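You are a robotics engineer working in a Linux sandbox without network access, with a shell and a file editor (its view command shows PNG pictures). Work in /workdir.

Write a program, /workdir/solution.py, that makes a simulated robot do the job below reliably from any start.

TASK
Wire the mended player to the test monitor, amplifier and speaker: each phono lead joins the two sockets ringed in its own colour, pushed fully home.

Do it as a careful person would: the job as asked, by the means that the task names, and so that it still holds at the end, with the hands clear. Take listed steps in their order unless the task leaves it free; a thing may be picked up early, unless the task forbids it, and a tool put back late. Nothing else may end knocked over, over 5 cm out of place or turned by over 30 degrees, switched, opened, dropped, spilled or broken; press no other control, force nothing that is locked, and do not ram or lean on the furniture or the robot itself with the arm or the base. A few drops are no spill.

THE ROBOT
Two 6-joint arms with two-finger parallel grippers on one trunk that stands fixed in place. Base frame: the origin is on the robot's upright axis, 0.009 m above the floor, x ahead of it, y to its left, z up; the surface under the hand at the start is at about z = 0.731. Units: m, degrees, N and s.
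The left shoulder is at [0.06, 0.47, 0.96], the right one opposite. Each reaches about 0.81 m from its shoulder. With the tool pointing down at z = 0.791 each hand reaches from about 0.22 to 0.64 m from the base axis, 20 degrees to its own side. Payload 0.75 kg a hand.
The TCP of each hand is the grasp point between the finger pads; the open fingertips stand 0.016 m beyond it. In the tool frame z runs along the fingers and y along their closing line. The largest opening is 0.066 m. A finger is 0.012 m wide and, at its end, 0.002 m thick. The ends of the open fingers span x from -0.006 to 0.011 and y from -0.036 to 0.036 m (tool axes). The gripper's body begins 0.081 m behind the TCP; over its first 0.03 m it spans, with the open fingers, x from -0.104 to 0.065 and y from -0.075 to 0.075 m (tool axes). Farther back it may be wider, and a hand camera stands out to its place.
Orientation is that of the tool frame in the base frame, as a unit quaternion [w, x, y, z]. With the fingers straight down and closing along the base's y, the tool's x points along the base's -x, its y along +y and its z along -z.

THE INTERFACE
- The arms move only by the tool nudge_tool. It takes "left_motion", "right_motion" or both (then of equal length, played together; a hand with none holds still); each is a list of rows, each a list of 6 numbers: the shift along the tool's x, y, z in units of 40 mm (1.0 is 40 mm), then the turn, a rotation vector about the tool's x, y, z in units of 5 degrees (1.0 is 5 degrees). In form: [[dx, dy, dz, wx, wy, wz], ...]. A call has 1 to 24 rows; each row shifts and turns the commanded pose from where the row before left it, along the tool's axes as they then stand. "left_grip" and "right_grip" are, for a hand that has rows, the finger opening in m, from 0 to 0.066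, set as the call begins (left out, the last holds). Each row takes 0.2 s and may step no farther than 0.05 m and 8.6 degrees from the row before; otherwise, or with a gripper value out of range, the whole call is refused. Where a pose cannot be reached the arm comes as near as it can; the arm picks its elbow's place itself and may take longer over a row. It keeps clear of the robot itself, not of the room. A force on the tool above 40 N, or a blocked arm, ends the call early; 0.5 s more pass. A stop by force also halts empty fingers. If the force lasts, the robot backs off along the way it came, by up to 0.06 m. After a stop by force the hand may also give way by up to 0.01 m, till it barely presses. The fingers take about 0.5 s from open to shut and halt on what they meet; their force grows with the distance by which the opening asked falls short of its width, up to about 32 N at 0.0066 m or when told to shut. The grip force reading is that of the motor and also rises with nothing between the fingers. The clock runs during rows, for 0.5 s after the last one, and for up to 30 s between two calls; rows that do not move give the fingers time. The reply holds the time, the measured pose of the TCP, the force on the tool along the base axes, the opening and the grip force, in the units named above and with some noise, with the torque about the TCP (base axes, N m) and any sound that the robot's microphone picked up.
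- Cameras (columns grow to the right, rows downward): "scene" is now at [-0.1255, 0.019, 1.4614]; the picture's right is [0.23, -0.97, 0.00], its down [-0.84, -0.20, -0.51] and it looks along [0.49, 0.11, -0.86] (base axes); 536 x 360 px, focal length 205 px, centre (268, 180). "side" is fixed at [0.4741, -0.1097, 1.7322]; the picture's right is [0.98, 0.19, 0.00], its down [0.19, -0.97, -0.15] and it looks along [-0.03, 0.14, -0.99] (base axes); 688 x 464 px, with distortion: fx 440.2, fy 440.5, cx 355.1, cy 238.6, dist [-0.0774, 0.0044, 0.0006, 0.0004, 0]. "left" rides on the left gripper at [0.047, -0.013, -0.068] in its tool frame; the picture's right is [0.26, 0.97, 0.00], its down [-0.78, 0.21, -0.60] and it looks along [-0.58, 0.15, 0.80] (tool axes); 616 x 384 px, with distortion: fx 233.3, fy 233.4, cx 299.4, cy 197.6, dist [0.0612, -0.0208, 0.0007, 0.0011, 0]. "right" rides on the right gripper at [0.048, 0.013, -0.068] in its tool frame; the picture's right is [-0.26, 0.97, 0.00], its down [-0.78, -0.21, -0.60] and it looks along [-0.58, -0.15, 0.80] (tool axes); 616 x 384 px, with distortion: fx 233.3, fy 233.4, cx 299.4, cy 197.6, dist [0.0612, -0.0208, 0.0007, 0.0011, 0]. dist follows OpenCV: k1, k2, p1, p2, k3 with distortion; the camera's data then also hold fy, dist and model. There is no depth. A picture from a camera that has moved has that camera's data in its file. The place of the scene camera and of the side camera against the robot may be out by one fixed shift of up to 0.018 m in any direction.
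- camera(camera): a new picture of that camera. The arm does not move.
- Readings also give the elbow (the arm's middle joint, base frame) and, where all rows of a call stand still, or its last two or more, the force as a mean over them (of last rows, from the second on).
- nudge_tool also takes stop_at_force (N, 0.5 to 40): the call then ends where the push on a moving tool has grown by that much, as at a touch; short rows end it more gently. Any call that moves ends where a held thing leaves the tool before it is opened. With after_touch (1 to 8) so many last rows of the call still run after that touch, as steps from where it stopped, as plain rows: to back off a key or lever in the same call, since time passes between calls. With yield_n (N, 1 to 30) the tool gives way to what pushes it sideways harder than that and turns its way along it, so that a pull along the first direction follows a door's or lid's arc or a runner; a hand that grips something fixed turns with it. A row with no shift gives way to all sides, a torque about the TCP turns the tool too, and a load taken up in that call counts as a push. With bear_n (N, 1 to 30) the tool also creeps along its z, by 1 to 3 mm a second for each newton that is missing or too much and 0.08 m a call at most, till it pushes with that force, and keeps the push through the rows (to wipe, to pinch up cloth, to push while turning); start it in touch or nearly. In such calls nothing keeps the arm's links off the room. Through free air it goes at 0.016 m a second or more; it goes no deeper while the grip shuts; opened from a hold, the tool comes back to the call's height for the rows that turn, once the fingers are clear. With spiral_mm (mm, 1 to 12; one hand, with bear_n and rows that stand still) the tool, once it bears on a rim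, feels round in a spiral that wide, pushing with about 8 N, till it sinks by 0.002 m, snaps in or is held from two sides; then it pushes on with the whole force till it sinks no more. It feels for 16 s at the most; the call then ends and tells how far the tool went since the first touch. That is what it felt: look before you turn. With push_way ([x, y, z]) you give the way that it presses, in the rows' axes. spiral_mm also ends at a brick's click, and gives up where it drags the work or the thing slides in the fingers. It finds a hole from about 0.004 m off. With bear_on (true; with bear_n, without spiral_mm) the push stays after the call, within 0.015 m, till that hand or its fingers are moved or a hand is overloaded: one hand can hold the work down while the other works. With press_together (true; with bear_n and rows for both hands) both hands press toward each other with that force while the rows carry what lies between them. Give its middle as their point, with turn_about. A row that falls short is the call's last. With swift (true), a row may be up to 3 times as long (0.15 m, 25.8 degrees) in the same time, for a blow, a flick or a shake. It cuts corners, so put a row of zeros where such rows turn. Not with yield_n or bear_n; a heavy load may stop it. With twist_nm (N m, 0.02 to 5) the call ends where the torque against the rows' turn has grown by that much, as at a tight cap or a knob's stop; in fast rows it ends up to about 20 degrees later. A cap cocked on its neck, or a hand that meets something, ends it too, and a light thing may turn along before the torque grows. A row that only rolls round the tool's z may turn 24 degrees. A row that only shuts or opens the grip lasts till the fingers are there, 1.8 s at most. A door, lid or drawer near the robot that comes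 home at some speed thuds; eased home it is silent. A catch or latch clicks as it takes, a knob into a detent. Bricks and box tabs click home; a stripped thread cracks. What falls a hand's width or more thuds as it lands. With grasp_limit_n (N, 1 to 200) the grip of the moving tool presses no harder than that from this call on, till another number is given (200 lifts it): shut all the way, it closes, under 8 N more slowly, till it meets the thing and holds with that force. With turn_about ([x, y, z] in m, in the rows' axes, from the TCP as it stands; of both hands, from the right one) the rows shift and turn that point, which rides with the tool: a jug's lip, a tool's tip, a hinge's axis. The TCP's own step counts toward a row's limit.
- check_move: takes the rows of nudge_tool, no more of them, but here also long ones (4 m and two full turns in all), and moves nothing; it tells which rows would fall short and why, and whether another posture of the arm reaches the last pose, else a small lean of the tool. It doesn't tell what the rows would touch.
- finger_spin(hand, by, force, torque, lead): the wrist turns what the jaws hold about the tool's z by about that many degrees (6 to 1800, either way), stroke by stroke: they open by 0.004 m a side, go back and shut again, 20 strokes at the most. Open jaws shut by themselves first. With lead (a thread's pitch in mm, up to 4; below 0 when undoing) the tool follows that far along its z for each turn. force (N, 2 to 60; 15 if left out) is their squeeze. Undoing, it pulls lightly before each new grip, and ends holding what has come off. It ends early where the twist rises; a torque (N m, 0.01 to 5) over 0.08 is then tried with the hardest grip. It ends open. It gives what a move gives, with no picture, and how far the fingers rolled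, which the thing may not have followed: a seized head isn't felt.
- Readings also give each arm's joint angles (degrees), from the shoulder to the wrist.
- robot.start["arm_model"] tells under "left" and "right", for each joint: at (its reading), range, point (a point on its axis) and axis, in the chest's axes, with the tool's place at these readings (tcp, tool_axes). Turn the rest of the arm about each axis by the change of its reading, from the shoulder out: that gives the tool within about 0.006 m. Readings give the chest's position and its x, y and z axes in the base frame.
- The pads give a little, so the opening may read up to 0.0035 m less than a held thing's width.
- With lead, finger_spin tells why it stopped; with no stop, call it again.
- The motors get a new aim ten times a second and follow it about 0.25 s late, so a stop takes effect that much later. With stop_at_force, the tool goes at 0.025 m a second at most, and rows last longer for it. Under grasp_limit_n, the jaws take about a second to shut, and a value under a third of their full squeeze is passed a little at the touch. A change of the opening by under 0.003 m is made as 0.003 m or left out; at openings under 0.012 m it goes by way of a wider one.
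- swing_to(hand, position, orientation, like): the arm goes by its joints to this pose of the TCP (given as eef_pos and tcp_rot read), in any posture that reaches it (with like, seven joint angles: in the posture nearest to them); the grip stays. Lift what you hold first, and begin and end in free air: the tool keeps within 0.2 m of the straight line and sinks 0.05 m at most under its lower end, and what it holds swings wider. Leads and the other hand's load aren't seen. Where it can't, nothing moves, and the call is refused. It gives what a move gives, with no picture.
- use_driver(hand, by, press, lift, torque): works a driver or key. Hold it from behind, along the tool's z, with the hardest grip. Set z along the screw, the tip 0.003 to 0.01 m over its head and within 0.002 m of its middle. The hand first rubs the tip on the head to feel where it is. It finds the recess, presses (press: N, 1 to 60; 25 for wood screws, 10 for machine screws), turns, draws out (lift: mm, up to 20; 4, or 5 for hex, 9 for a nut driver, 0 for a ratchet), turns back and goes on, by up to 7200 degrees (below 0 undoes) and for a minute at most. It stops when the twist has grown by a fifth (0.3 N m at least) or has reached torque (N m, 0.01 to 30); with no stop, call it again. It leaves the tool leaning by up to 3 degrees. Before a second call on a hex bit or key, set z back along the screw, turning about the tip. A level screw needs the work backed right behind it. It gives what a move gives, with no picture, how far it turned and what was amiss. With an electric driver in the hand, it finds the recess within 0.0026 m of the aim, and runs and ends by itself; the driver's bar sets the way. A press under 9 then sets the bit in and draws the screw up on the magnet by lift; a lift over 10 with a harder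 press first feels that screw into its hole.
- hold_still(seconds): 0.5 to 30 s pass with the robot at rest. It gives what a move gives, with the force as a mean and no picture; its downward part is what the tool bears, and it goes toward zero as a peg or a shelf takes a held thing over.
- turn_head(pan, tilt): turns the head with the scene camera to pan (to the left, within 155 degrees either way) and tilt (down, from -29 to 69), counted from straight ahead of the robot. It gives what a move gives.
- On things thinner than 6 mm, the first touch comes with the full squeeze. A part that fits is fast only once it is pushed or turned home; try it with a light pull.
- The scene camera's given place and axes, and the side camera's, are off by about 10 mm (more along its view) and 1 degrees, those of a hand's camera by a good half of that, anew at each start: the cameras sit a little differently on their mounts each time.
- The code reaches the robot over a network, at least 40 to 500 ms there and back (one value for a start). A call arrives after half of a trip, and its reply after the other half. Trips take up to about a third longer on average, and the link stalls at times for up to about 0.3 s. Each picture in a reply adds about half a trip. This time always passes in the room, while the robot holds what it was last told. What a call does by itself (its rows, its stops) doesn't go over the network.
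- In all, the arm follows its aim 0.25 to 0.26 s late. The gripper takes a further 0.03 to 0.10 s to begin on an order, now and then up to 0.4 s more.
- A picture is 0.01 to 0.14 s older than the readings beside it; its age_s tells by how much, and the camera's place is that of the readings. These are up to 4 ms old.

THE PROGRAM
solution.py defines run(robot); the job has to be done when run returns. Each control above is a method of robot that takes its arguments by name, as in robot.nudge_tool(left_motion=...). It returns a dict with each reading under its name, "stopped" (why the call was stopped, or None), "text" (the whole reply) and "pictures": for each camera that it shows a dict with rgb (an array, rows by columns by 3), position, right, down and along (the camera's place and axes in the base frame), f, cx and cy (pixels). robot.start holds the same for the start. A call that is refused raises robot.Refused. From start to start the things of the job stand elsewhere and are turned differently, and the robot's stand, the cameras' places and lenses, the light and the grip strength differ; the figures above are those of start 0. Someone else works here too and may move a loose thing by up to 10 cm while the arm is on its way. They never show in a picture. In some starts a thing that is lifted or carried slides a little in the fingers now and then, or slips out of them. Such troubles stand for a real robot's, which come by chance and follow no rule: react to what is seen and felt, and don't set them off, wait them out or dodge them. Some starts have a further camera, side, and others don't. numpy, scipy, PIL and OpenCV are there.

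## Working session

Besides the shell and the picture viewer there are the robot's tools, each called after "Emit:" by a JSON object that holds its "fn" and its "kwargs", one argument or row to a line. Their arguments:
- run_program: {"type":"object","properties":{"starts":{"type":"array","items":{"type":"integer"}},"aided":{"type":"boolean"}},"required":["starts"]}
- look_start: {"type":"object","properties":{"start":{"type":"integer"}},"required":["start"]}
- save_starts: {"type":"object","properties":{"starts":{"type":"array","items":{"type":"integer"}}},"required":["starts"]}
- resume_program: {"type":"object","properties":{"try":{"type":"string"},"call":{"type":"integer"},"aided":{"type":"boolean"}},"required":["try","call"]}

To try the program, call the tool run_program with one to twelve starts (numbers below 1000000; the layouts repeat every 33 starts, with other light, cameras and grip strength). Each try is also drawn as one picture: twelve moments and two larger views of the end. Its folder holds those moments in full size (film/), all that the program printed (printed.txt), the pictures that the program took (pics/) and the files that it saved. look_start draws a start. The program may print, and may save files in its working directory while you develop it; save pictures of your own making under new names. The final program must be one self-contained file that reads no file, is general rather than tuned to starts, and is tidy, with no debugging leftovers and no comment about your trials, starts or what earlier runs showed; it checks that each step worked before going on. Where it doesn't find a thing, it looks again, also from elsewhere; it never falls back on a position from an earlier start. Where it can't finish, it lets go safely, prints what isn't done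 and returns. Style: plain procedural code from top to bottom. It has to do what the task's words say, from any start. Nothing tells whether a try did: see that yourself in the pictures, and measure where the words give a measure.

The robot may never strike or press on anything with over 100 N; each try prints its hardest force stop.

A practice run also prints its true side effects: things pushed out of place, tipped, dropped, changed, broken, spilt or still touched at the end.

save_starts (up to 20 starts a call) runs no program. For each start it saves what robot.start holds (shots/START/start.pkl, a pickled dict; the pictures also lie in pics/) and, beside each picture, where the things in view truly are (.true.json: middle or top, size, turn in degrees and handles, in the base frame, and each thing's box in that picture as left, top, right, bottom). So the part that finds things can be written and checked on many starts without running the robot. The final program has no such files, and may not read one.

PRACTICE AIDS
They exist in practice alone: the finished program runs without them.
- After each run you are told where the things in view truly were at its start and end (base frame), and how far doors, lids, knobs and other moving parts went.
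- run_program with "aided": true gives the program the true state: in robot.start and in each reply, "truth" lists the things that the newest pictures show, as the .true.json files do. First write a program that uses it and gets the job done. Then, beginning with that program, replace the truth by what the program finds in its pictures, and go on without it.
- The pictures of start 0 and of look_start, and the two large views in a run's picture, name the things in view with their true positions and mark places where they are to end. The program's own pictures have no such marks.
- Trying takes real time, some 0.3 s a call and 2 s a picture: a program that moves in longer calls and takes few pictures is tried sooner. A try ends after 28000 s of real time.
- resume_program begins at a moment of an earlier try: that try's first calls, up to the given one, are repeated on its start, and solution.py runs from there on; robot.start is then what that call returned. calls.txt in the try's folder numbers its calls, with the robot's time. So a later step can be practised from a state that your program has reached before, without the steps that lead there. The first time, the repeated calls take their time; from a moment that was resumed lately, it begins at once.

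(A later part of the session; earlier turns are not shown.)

View /workdir/tmp/a.png

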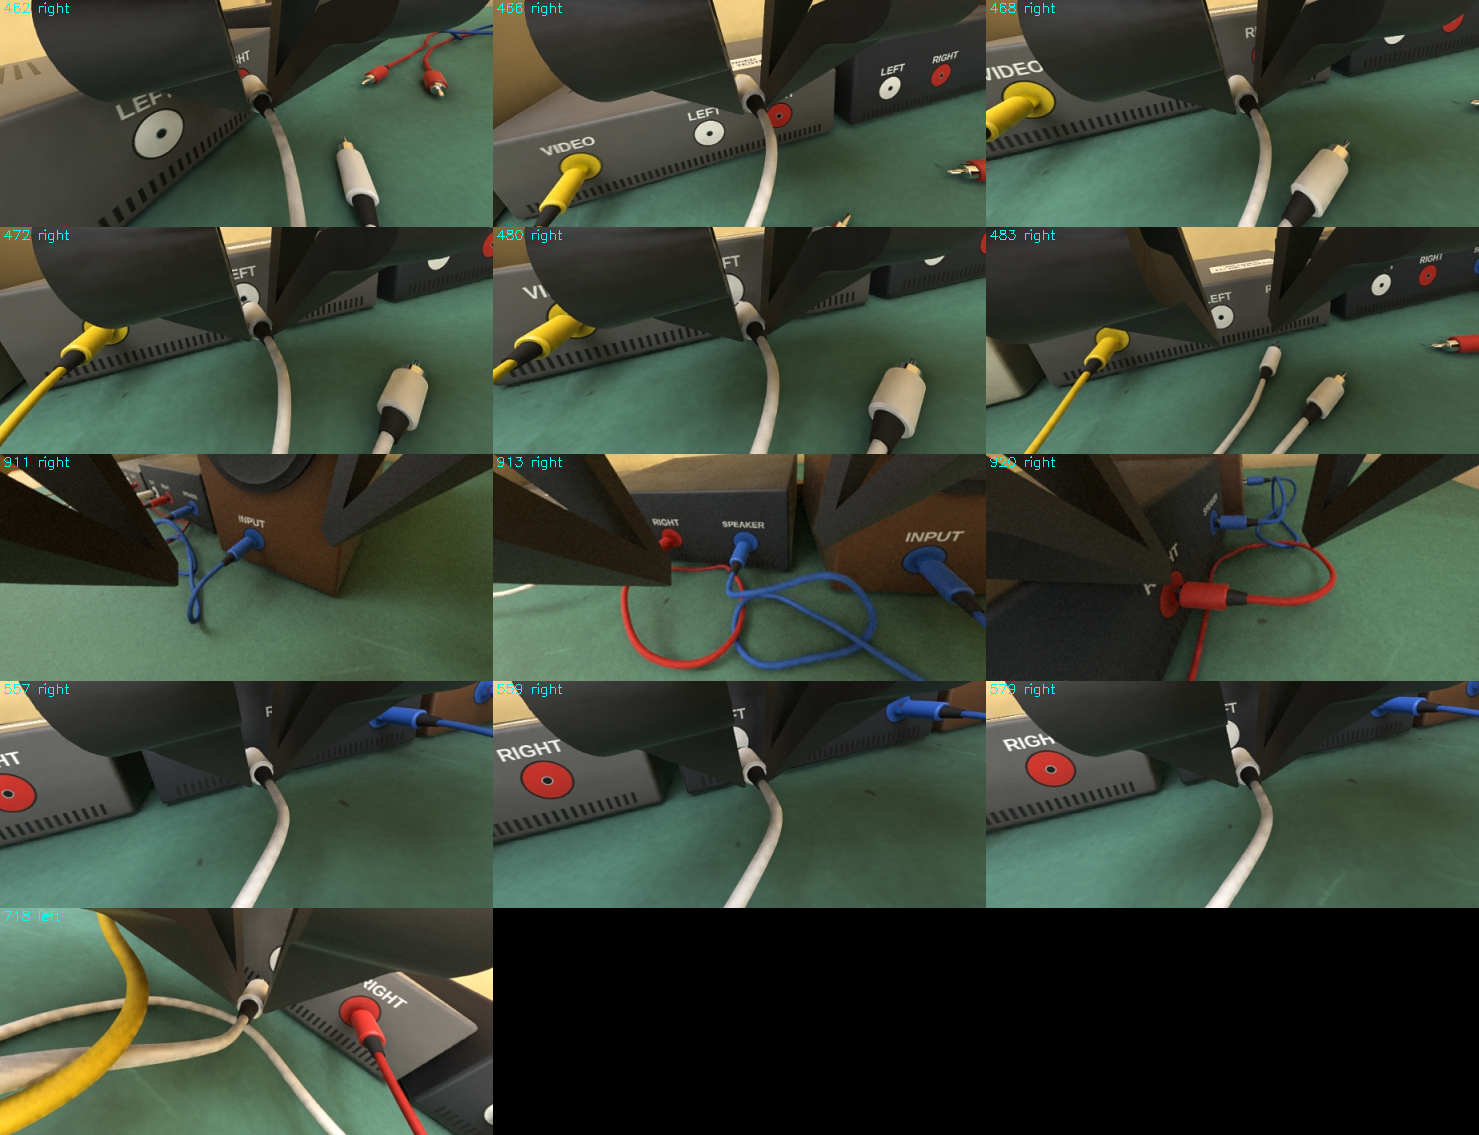

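```bash
cd /workdir && wc -l dev/p*.py && cat dev/p1_base.py dev/p2_vision.py
```

```text
  192 dev/p1_base.py
  261 dev/p2_vision.py
  339 dev/p3_plugs.py
  183 dev/p4_moves.py
  191 dev/p5_plan.py
  348 dev/p6_handling.py
  227 dev/p7_task.py
   16 dev/pushes.py
 1757 total
"""Plug four phono leads into the sockets ringed in their own colours."""
import collections
import itertools

import cv2
import numpy as np
from scipy.optimize import least_squares
from scipy.spatial.transform import Rotation

HANDS = ("left", "right")
SIDE = {"left": 1, "right": -1}
UP = np.array([0.0, 0.0, 1.0])

# The arms. Joint angles are in radians and counted the same way on both sides.
SHOULDER = {hand: np.array([0.06, 0.47 * SIDE[hand], 0.96]) for hand in HANDS}
UPPER_ARM, FOREARM, WRIST_TO_TCP = 0.30585, 0.300, 0.19974
CRANK = np.arctan2(0.05955, 0.300)
JOINT_MIN = np.radians([-170, -35, 22, -168, -100, -168])
JOINT_MAX = np.radians([170, 67, 160, 168, 120, 168])
STICTION = np.radians([0.30, 0.68, 0.50, 0.10, 0.12, 0.10])
STIFFNESS = np.array([70, 265, 260, 60, 130, 10])

# What is known about each arm: command, last reading and calibration.
ARM = {hand: {} for hand in HANDS}


# ---------------------------------------------------------------- geometry

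def about(axis, angle):
    """Rotation matrix (or a stack of them) about the x, y or z axis."""
    i, j = {"x": (1, 2), "y": (2, 0), "z": (0, 1)}[axis]
    matrix = np.zeros(np.shape(angle) + (3, 3)) + np.eye(3)
    matrix[..., i, i] = matrix[..., j, j] = np.cos(angle)
    matrix[..., j, i] = np.sin(angle)
    matrix[..., i, j] = -np.sin(angle)
    return matrix


def from_rotvec(vector):
    return Rotation.from_rotvec(vector).as_matrix()


def to_rotvec(matrix):
    return Rotation.from_matrix(matrix).as_rotvec()


def length(vector):
    return np.linalg.norm(vector, axis=-1)


def unit(vector):
    return vector / length(vector)[..., None]


def wrap(angle):
    return (angle + np.pi) % (2 * np.pi) - np.pi


def cheapest(options):
    """The one of these tuples that begins with the lowest cost."""
    return min(options, key=lambda option: option[0], default=None)


def direction(heading, rise=0.0):
    return np.array([np.cos(heading) * np.cos(rise), np.sin(heading) * np.cos(rise), np.sin(rise)])


def tool_axes(heading, lean, roll=0.0):
    """Fingers pointing down, leaned toward the heading and rolled about it (both in degrees)."""
    return about("z", heading) @ about("x", np.radians(roll)) @ about("y", np.pi - np.radians(lean))


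# -------------------------------------------------------------- kinematics

def chain(hand, joints):
    """Elbow, wrist, TCP and tool axes for one set of joint angles or a stack of them."""
    q = np.moveaxis(joints, -1, 0)
    waist = about("z", q[0])
    forearm = waist @ about("y", q[1] + q[2])
    axes = forearm @ about("z", q[3]) @ about("y", q[4]) @ about("z", q[5])
    elbow = SHOULDER[hand] + UPPER_ARM * (waist @ about("y", q[1] + CRANK))[..., 2]
    wrist = elbow + FOREARM * forearm[..., 2]
    return elbow, wrist, wrist + WRIST_TO_TCP * axes[..., 2], axes


def forward(hand, joints):
    return chain(hand, joints)[2:]


def jacobian(hand, joints):
    tcp, axes = forward(hand, joints + 1e-5 * np.eye(7, 6))
    return np.c_[tcp[:6] - tcp[6], to_rotvec(axes[:6] @ axes[6].T)].T / 1e-5


def joint_step(hand, joints, shift, turn):
    """The small joint motion for this shift of the TCP; the turn gives way at a straight wrist."""
    weights = np.array([1, 1, 1, 0.05, 0.05, 0.05])
    weighted = jacobian(hand, joints) * weights[:, None]
    damping = np.diag([1e-6, 1e-6, 1e-6, 4e-5, 1e-6, 1e-6])
    return np.linalg.solve(weighted.T @ weighted + damping, weighted.T @ (np.r_[shift, turn] * weights))


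def postures(hand, tcp, axes):
    """The sets of joint angles within the limits that reach this pose."""
    wrist = tcp - WRIST_TO_TCP * axes[:, 2] - SHOULDER[hand]
    span = length(wrist)
    if not 0.1 < span < UPPER_ARM + FOREARM:
        return []
    at_shoulder = np.arccos((UPPER_ARM ** 2 + span ** 2 - FOREARM ** 2) / (2 * UPPER_ARM * span))
    at_elbow = np.arccos((UPPER_ARM ** 2 + FOREARM ** 2 - span ** 2) / (2 * UPPER_ARM * FOREARM))
    waist = np.arctan2(wrist[1], wrist[0])
    shoulder = np.arccos(wrist[2] / span) - at_shoulder - CRANK
    elbow = np.pi - at_elbow + CRANK
    rest = (about("z", waist) @ about("y", shoulder + elbow)).T @ axes
    roll, twist = np.arctan2(rest[1, 2], rest[0, 2]), np.arctan2(rest[2, 1], -rest[2, 0])
    bend = np.arccos(np.clip(rest[2, 2], -1, 1))
    both = wrap(np.array([[waist, shoulder, elbow, roll, bend, twist],
                          [waist, shoulder, elbow, roll + np.pi, -bend, twist + np.pi]]))
    return [q for q in both if np.all((q > JOINT_MIN) & (q < JOINT_MAX))]


def corrected(hand, errors, joints, tcp, axes):
    """The true pose behind a reading, given six joint offsets, the base's shift and the gripper's turn."""
    read_tcp, read_axes = forward(hand, joints)
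    true_tcp, true_axes = forward(hand, joints + errors[:6])
    axes = true_axes @ np.swapaxes(read_axes, -1, -2) @ axes @ from_rotvec(errors[9:12])
    return tcp + true_tcp - read_tcp + errors[6:9], axes


def tool_pose(hand):
    arm = ARM[hand]
    return corrected(hand, arm["errors"], arm["joints"], arm["tcp"], arm["axes"])


def true_joints(hand):
    return ARM[hand]["joints"] + ARM[hand]["errors"][:6]


# ------------------------------------------------------------------ motion

def take_reading(hand, reply):
    ARM[hand].update(
        tcp=np.array(reply[hand + "_eef_pos"]),
        axes=Rotation.from_quat(np.roll(reply[hand + "_tcp_rot"], -1)).as_matrix(),
        joints=np.radians(np.delete(reply[hand + "_joint angles"], 2)) * np.where([1, 0, 0, 1, 0, 1], -SIDE[hand], 1),
        force=np.array(reply[hand + "_force"]),
        opening=reply[hand + "_gripper_width"])


def restart_command(hand, reply):
    """Take the command to be where the arm has come to rest, as at the start and after a call cut short."""
    take_reading(hand, reply)
    arm = ARM[hand]
    arm.update(command=(arm["tcp"], arm["axes"]), aim=arm["joints"], preload=np.zeros(6))


def lag(hand):
    """How far the TCP trails its aim; the soft arm shows any pull on it this way."""
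    return forward(hand, ARM[hand]["aim"])[0] - forward(hand, ARM[hand]["joints"])[0]


def drive(robot, hand, aims, grip=None, pause=0, lead=8):
    """Run the motors through these angles, leading each joint by its stiction. False if cut short."""
    arm = ARM[hand]
    rows = []
    for aim in aims:
        arm["preload"] = np.clip(arm["preload"] + lead * (aim - arm["aim"]), -STICTION, STICTION)
        (old_tcp, old_axes), (tcp, axes) = arm["command"], forward(hand, aim + arm["preload"])
        turn = to_rotvec(old_axes.T @ axes)
        parts = 1 + int(max(length(tcp - old_tcp) / 0.045, length(turn) / 0.145))
        for part in range(parts):
            shift = (tcp - old_tcp) @ old_axes @ from_rotvec(turn * part / parts)
            rows.append((np.r_[shift / 0.04, np.degrees(turn) / 5] / parts).tolist())
        arm.update(command=(tcp, axes), aim=aim)
    rows += [[0.0] * 6] * pause
    fingers = {} if grip is None else {hand + "_grip": grip}
    for first in range(0, len(rows), 24):
        reply = robot.nudge_tool(**{hand + "_motion": rows[first:first + 24]}, **fingers)
        take_reading(hand, reply)
        arm["snaps"] += "snap" in reply["text"]
        arm["blocked"] = any(word in str(reply["stopped"]) for word in ("blocked", "force"))
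        if reply["stopped"] or "out of reach" in reply["text"]:
            restart_command(hand, robot.hold_still(seconds=1.5))
            return False
    return True


def ease_off(robot, hand):
    """Let the aim come back to where the arm stands, so that it no longer pushes or pulls."""
    arm = ARM[hand]
    arm["preload"] = np.zeros(6)
    drive(robot, hand, np.linspace(arm["aim"], arm["joints"], 4), pause=2, lead=0)


# ---------------------------------------------------------------- pictures

# The bench from left to right: each device's place along the row, its width and its height.
DEVICE_NAMES = ("monitor", "player", "amplifier", "speaker")
DEVICE_PLACE = np.array([0.235, 0.0, -0.255, -0.450])
DEVICE_WIDTH = np.array([0.170, 0.260, 0.220, 0.130])
DEVICE_HEIGHT = np.array([0.193, 0.069, 0.087, 0.203])
COLOURS = ("yellow", "white", "red", "blue")
# The sockets: colour, device and distance to the left of the middle of its front.
SOCKETS = range(8)
SOCKET_COLOUR = ("yellow", "yellow", "white", "red", "white", "red", "blue", "blue")
SOCKET_DEVICE = np.array([0, 1, 1, 1, 2, 2, 2, 3])
SOCKET_OFFSET = np.array([-0.035, 0.075, -0.015, -0.075, 0.070, 0.010, -0.070, 0.010])
SOCKET_HEIGHT, RING_RADIUS, RING_PROUD = 0.037, 0.0115, 0.0025
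BENCH = {}


def take_picture(robot, hand):
    """A hand camera's picture, scaled to the brightness of the mat, with the arm's readings."""
    arm = ARM[hand]
    picture = robot.camera(camera=hand)["pictures"][hand]
    rgb = picture["rgb"].astype(np.float32)
    red, green, blue = cv2.split(rgb)
    mat = (green > 1.15 * red) & (green > 0.95 * blue) & (green > 45)
    axes = picture_axes(picture) @ arm["given_mount"][1].T
    return dict(hand=hand, joints=arm["joints"], opening=arm["opening"], axes=axes,
                tcp=picture["position"] - axes @ arm["given_mount"][0],
                rgb=rgb / np.median(green[mat] if mat.mean() > 0.02 else green),
                lens=np.array([[picture["f"], 0, picture["cx"]],
                               [0, picture.get("fy", picture["f"]), picture["cy"]], [0, 0, 1.0]]),
                distortion=np.array(picture.get("dist", np.zeros(5)), float))


def picture_axes(picture):
    return from_rotvec(to_rotvec(np.c_[picture["right"], picture["down"], picture["along"]]))


def camera_pose(view):
    arm = ARM[view["hand"]]
    tcp, axes = corrected(view["hand"], arm["errors"], view["joints"], view["tcp"], view["axes"])
    return tcp + axes @ arm["mount"][0], axes @ arm["mount"][1]


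def pixels(view, camera, points):
    """Where points appear to a camera whose position and axes are given in the same frame."""
    x, y, z = np.moveaxis((points - camera[0]) @ camera[1], -1, 0)
    x, y = x / np.maximum(z, 1e-3), y / np.maximum(z, 1e-3)
    k1, k2, p1, p2, k3 = view["distortion"]
    r2 = np.minimum(x * x + y * y, 3)
    gain = 1 + r2 * (k1 + r2 * (k2 + r2 * k3)) + np.clip(2 * p1 * y + 2 * p2 * x, -0.1, 0.1)
    return np.stack([x * gain + p2 * r2, y * gain + p1 * r2], -1) @ view["lens"][:2, :2] + view["lens"][:2, 2]


def rays(view, points):
    """Lines of sight through these pixels, in the camera's axes."""
    flat = cv2.undistortPointsIter(points[:, None], view["lens"], view["distortion"], None, None, (3, 20, 1e-6))
    return np.c_[flat[:, 0], np.ones(len(points))]


def sample(image, points):
    return cv2.remap(image, points.astype(np.float32), None, cv2.INTER_LINEAR, borderMode=cv2.BORDER_REPLICATE)


def strength(rgb, colour):
    """How strongly each pixel shows this colour: about 1 on a well-lit plug or ring, 0 on the mat."""
    red, green, blue = cv2.split(cv2.GaussianBlur(rgb, (0, 0), 0.7))
    if colour == "yellow":
        return np.minimum(red, 1.15 * green) - 1.5 * blue
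    if colour == "red":
        return red - 1.6 * np.maximum(green, blue)
    if colour == "blue":
        return 1.5 * (blue - 0.5 * red - 0.7 * green)
    grey = np.minimum(np.minimum(red, green), 1.25 * blue)
    return 0.6 * (grey - 2 * np.maximum(green - red, 0) - 0.7 * np.maximum(red - 1.35 * blue, 0)) - 0.15


def find_edges(image, points, normals, reach):
    """The steepest fall (or change of colour) along each normal: its place and its steepness."""
    steps = np.arange(-reach, reach + 0.01, 0.25)
    fall = -np.diff(sample(image, points[:, None] + normals[:, None] * steps[:, None]), axis=1)
    if fall.ndim == 3:
        fall = length(fall)
    near_peak = abs(np.arange(fall.shape[1]) - fall.argmax(1)[:, None]) < 10
    weights = np.maximum(fall - 0.4 * fall.max(1)[:, None], 1e-9) * near_peak
    return points + normals * (weights @ (steps[1:] - 0.125) / weights.sum(1))[:, None], 4 * fall.max(1)


# ------------------------------------------- the cameras against the fingers

def finger_outline(opening):
    """Points on the fingertips' outline in the tool frame, and the outline's direction there."""
    edges = (([-0.001, 0, 0.016], [0.369, -0.103, 1], np.linspace(-0.035, -0.002, 14)),
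             ([-0.001, 0, 0.016], [1, 0, 0], np.linspace(0.0015, 0.008, 8)),
             ([0.0086, 0.0018, 0.016], [0.21, 0.427, -1], np.linspace(0.002, 0.022, 12)))
    points = np.vstack([corner + np.outer(run, way) for corner, way, run in edges]) + [0, opening / 2, 0]
    ways = np.vstack([np.tile(way, (len(run), 1)) for _, way, run in edges])
    return np.vstack([points, points * [1, -1, 1]]), np.vstack([ways, ways * [-1, 1, -1]])


def fit_mount(hand, views):
    """Find where the camera really sits on the hand from the outline of the black fingers."""
    view, (position, axes) = views[0], ARM[hand]["given_mount"]
    image = cv2.GaussianBlur(np.mean([np.minimum(v["rgb"][..., 1], 1) for v in views], 0), (0, 0), 0.8)
    points, ways = finger_outline(view["opening"])

    def mount(change):
        return position + change[:3], from_rotvec(change[3:]) @ axes

    normals = unit(pixels(view, (position, axes), points + 1e-4 * ways) - pixels(view, (position, axes), points))
    normals = normals[:, ::-1] * [1, -1]
    shifts = np.array(list(itertools.product(np.arange(-0.015, 0.0151, 0.0015), repeat=3)))
    outlines = pixels(view, (position, axes), points - shifts[:, None])
    contrast = (sample(image, outlines + 4 * normals) - sample(image, outlines - 4 * normals)).mean(1)
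    change = np.r_[shifts[np.argmax(contrast - 100 * length(shifts) ** 2)], 0, 0, 0]
    for reach in (6, 4, 3, 3):
        found, _ = find_edges(-image, pixels(view, mount(change), points), normals, reach)
        change = least_squares(
            lambda x: np.r_[((pixels(view, mount(x), points) - found) * normals).sum(1), x[3:] / 0.01],
            change, loss="cauchy", f_scale=reach / 6, x_scale="jac").x
    ARM[hand]["mount"] = mount(change)


# ------------------------------------------------------------- the sockets

def ellipse_points(ellipse):
    """Points round an OpenCV ellipse, their normals and the matrix that maps it to the unit circle."""
    turn = np.linspace(0, 2 * np.pi, 48, endpoint=False)
    circle = np.c_[np.cos(turn), np.sin(turn)]
    shape = about("z", np.radians(ellipse[2]))[:2, :2] * np.array(ellipse[1]) / 2
    return ellipse[0] + circle @ shape.T, unit(circle @ np.linalg.inv(shape)), np.linalg.inv(shape)


def ring_outline(image, contour):
    """The exact outline of a blob if it is an ellipse with a dark middle."""
    if len(contour) < 20 or cv2.contourArea(contour, True) > -30:
        return None
    ellipse = cv2.fitEllipse(contour)
    short, long = sorted(ellipse[1])
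    if not (short > 6 and long < 150 and abs(4 * cv2.contourArea(contour) / (np.pi * short * long) - 1) < 0.05):
        return None
    found, _ = find_edges(image, *ellipse_points(ellipse)[:2], 3)
    ellipse = cv2.fitEllipse(found.astype(np.float32))
    points, _, to_circle = ellipse_points(ellipse)
    spokes = found - ellipse[0]
    scatter = np.std(length(spokes) * (1 - 1 / length(spokes @ to_circle.T)))
    middle, band = sample(image, ellipse[0] + np.multiply.outer([0, 0.6], spokes))
    return points[::4] if scatter < 0.13 + 0.003 * long and middle[0] < 0.9 * np.percentile(band, 30) else None


def find_rings(view):
    """The coloured socket rings in a picture, as lines of sight to their outlines."""
    if "rings" in view:
        return view["rings"]
    rings = view["rings"] = []
    readings = {key: view[key] for key in ("hand", "joints", "tcp", "axes")}
    for colour in COLOURS:
        image, middles = strength(view["rgb"], colour), []
        for level in (0.9, 0.65, 0.45, 0.3, 0.2, 0.12):
            for contour in cv2.findContours(np.uint8(image > level), cv2.RETR_LIST, cv2.CHAIN_APPROX_NONE)[0]:
                outline = ring_outline(image, contour)
                if outline is not None and all(length(outline.mean(0) - middle) > 5 for middle in middles):
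                    middles.append(outline.mean(0))
                    rings.append(dict(colour=colour, view=readings, rays=rays(view, outline)))
    return rings


def ring_position(ring):
    """A ring's rough place, from its direction and apparent size."""
    position, axes = camera_pose(ring["view"])
    sights = unit(ring["rays"])
    spread = np.sqrt(2 * np.linalg.eigvalsh(np.cov(sights.T, bias=True))[-1])
    return position + axes @ unit(sights.mean(0)) * RING_RADIUS / spread


def ring_at_level(ring):
    """Where the line of sight to a ring comes down to the height of the sockets."""
    eye = camera_pose(ring["view"])[0]
    sight = ring_position(ring) - eye
    return eye + sight * (BENCH["height"] - eye[2]) / sight[2]


def ring_misfit(position, axes, sights, centre, yaw):
    """How far lines of sight pass from the outline of upright rings, in milliradians."""
    normal = np.stack([np.cos(yaw), np.sin(yaw), 0 * yaw], -1)[..., None, :]
    sights = sights @ np.swapaxes(axes, -1, -2)
    toward = (centre - position)[..., None, :]
    facing = np.maximum((sights * normal).sum(-1, keepdims=True), 0.02)
    depth = (toward * normal).sum(-1, keepdims=True) / facing
    spokes = depth * sights - toward
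    slope = (unit(spokes) - normal * (unit(spokes) * sights).sum(-1, keepdims=True) / facing) @ axes[..., :2]
    return 1000 * (length(spokes) - RING_RADIUS) / length(slope * depth)


def socket_places(devices, height):
    x, y, yaw = devices[SOCKET_DEVICE].T
    return np.c_[x - SOCKET_OFFSET * np.sin(yaw), y + SOCKET_OFFSET * np.cos(yaw), np.full(len(x), height)]


def socket_pose(socket):
    return socket_places(BENCH["devices"], BENCH["height"])[socket], BENCH["devices"][SOCKET_DEVICE[socket], 2]


def match_rings(rings, places, tolerance):
    """Pairs of a ring and the socket of its colour that lies within the tolerance."""
    pairs = []
    for ring in rings:
        distances = length(places - ring_position(ring)) + (np.array(SOCKET_COLOUR) != ring["colour"])
        if distances.min() < tolerance:
            pairs.append((ring, distances.argmin()))
    return pairs


def guess_bench(rings):
    """Place a straight row of devices where it explains the most rings. False if they show too few sockets."""
    row = np.c_[np.zeros(4), DEVICE_PLACE, np.zeros(4)]
    guesses = [(row + (ring_position(ring) - place) * [1, 1, 0], ring_position(ring)[2])
               for ring in rings for place, colour in zip(socket_places(row, 0), SOCKET_COLOUR)
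               if colour == ring["colour"]]
    best = max(guesses, default=None, key=lambda guess: sum(
        len(match_rings(rings, socket_places(*guess), tolerance)) for tolerance in (0.04, 0.07)))
    if not best or len({socket for _, socket in match_rings(rings, socket_places(*best), 0.08)}) < 5:
        return False
    BENCH["devices"], BENCH["height"] = best
    return True


def calibrate(rings, tolerance):
    """Fit the devices' places and both arms' joint offsets to all the rings seen. Gives the matches."""
    pairs = match_rings(rings, socket_places(BENCH["devices"], BENCH["height"]), tolerance)
    seen = {hand: [np.array(column) for column in zip(*[
        (ring["view"]["joints"], ring["view"]["tcp"], ring["view"]["axes"], ring["rays"], socket)
        for ring, socket in pairs if ring["view"]["hand"] == hand])] for hand in HANDS}
    arm_spread = np.r_[np.radians([1, 1, 1, 2.5, 2.5, 2.5]), 0.002, 0.002, 0.002, 0.01, 0.01, 0.01]
    row_spread = np.array([[0.02, 0.02, 0.15], [1, 1, 1], [0.002, 0.002, 0.005], [0.02, 0.02, 0.15]])

    def misfit(x, exact):
        devices, arms = x[:12].reshape(4, 3), x[13:].reshape(2, -1)
        in_row = (devices - devices[1]) @ about("z", devices[1, 2]) - np.outer(DEVICE_PLACE, [0, 1, 0])
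        parts = [arms / arm_spread, in_row / row_spread]
        for hand, arm in zip(HANDS, arms):
            if seen[hand]:
                joints, tcp, axes, sights, sockets = seen[hand]
                tcp, axes = corrected(hand, arm, joints, tcp, axes)
                position, axes = tcp + axes @ ARM[hand]["mount"][0], axes @ ARM[hand]["mount"][1]
                centres = socket_places(devices, x[12])[sockets]
                if exact:
                    parts.append(ring_misfit(position, axes, sights, centres, devices[SOCKET_DEVICE[sockets], 2]) / 4)
                else:
                    parts.append(200 * (unit((centres - position)[:, None] @ axes)[:, 0] - unit(sights.mean(1))))
        return np.concatenate([part.ravel() for part in parts])

    x = np.concatenate([BENCH["devices"].ravel(), [BENCH["height"]]] + [ARM[hand]["errors"] for hand in HANDS])
    for exact in (False, True):
        x = least_squares(misfit, x, args=(exact,), loss="soft_l1", f_scale=2, x_scale="jac", max_nfev=30).x
    BENCH.update(devices=x[:12].reshape(4, 3), row=x[3:6].copy(), height=x[12], table=x[12] - SOCKET_HEIGHT)
    for hand, arm in zip(HANDS, x[13:].reshape(2, -1)):
        ARM[hand]["errors"] = arm
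    DEBUG("calibrate", len(rings), len(pairs), np.sqrt(np.mean(misfit(x, True)[36:] ** 2)))
    return pairs
```

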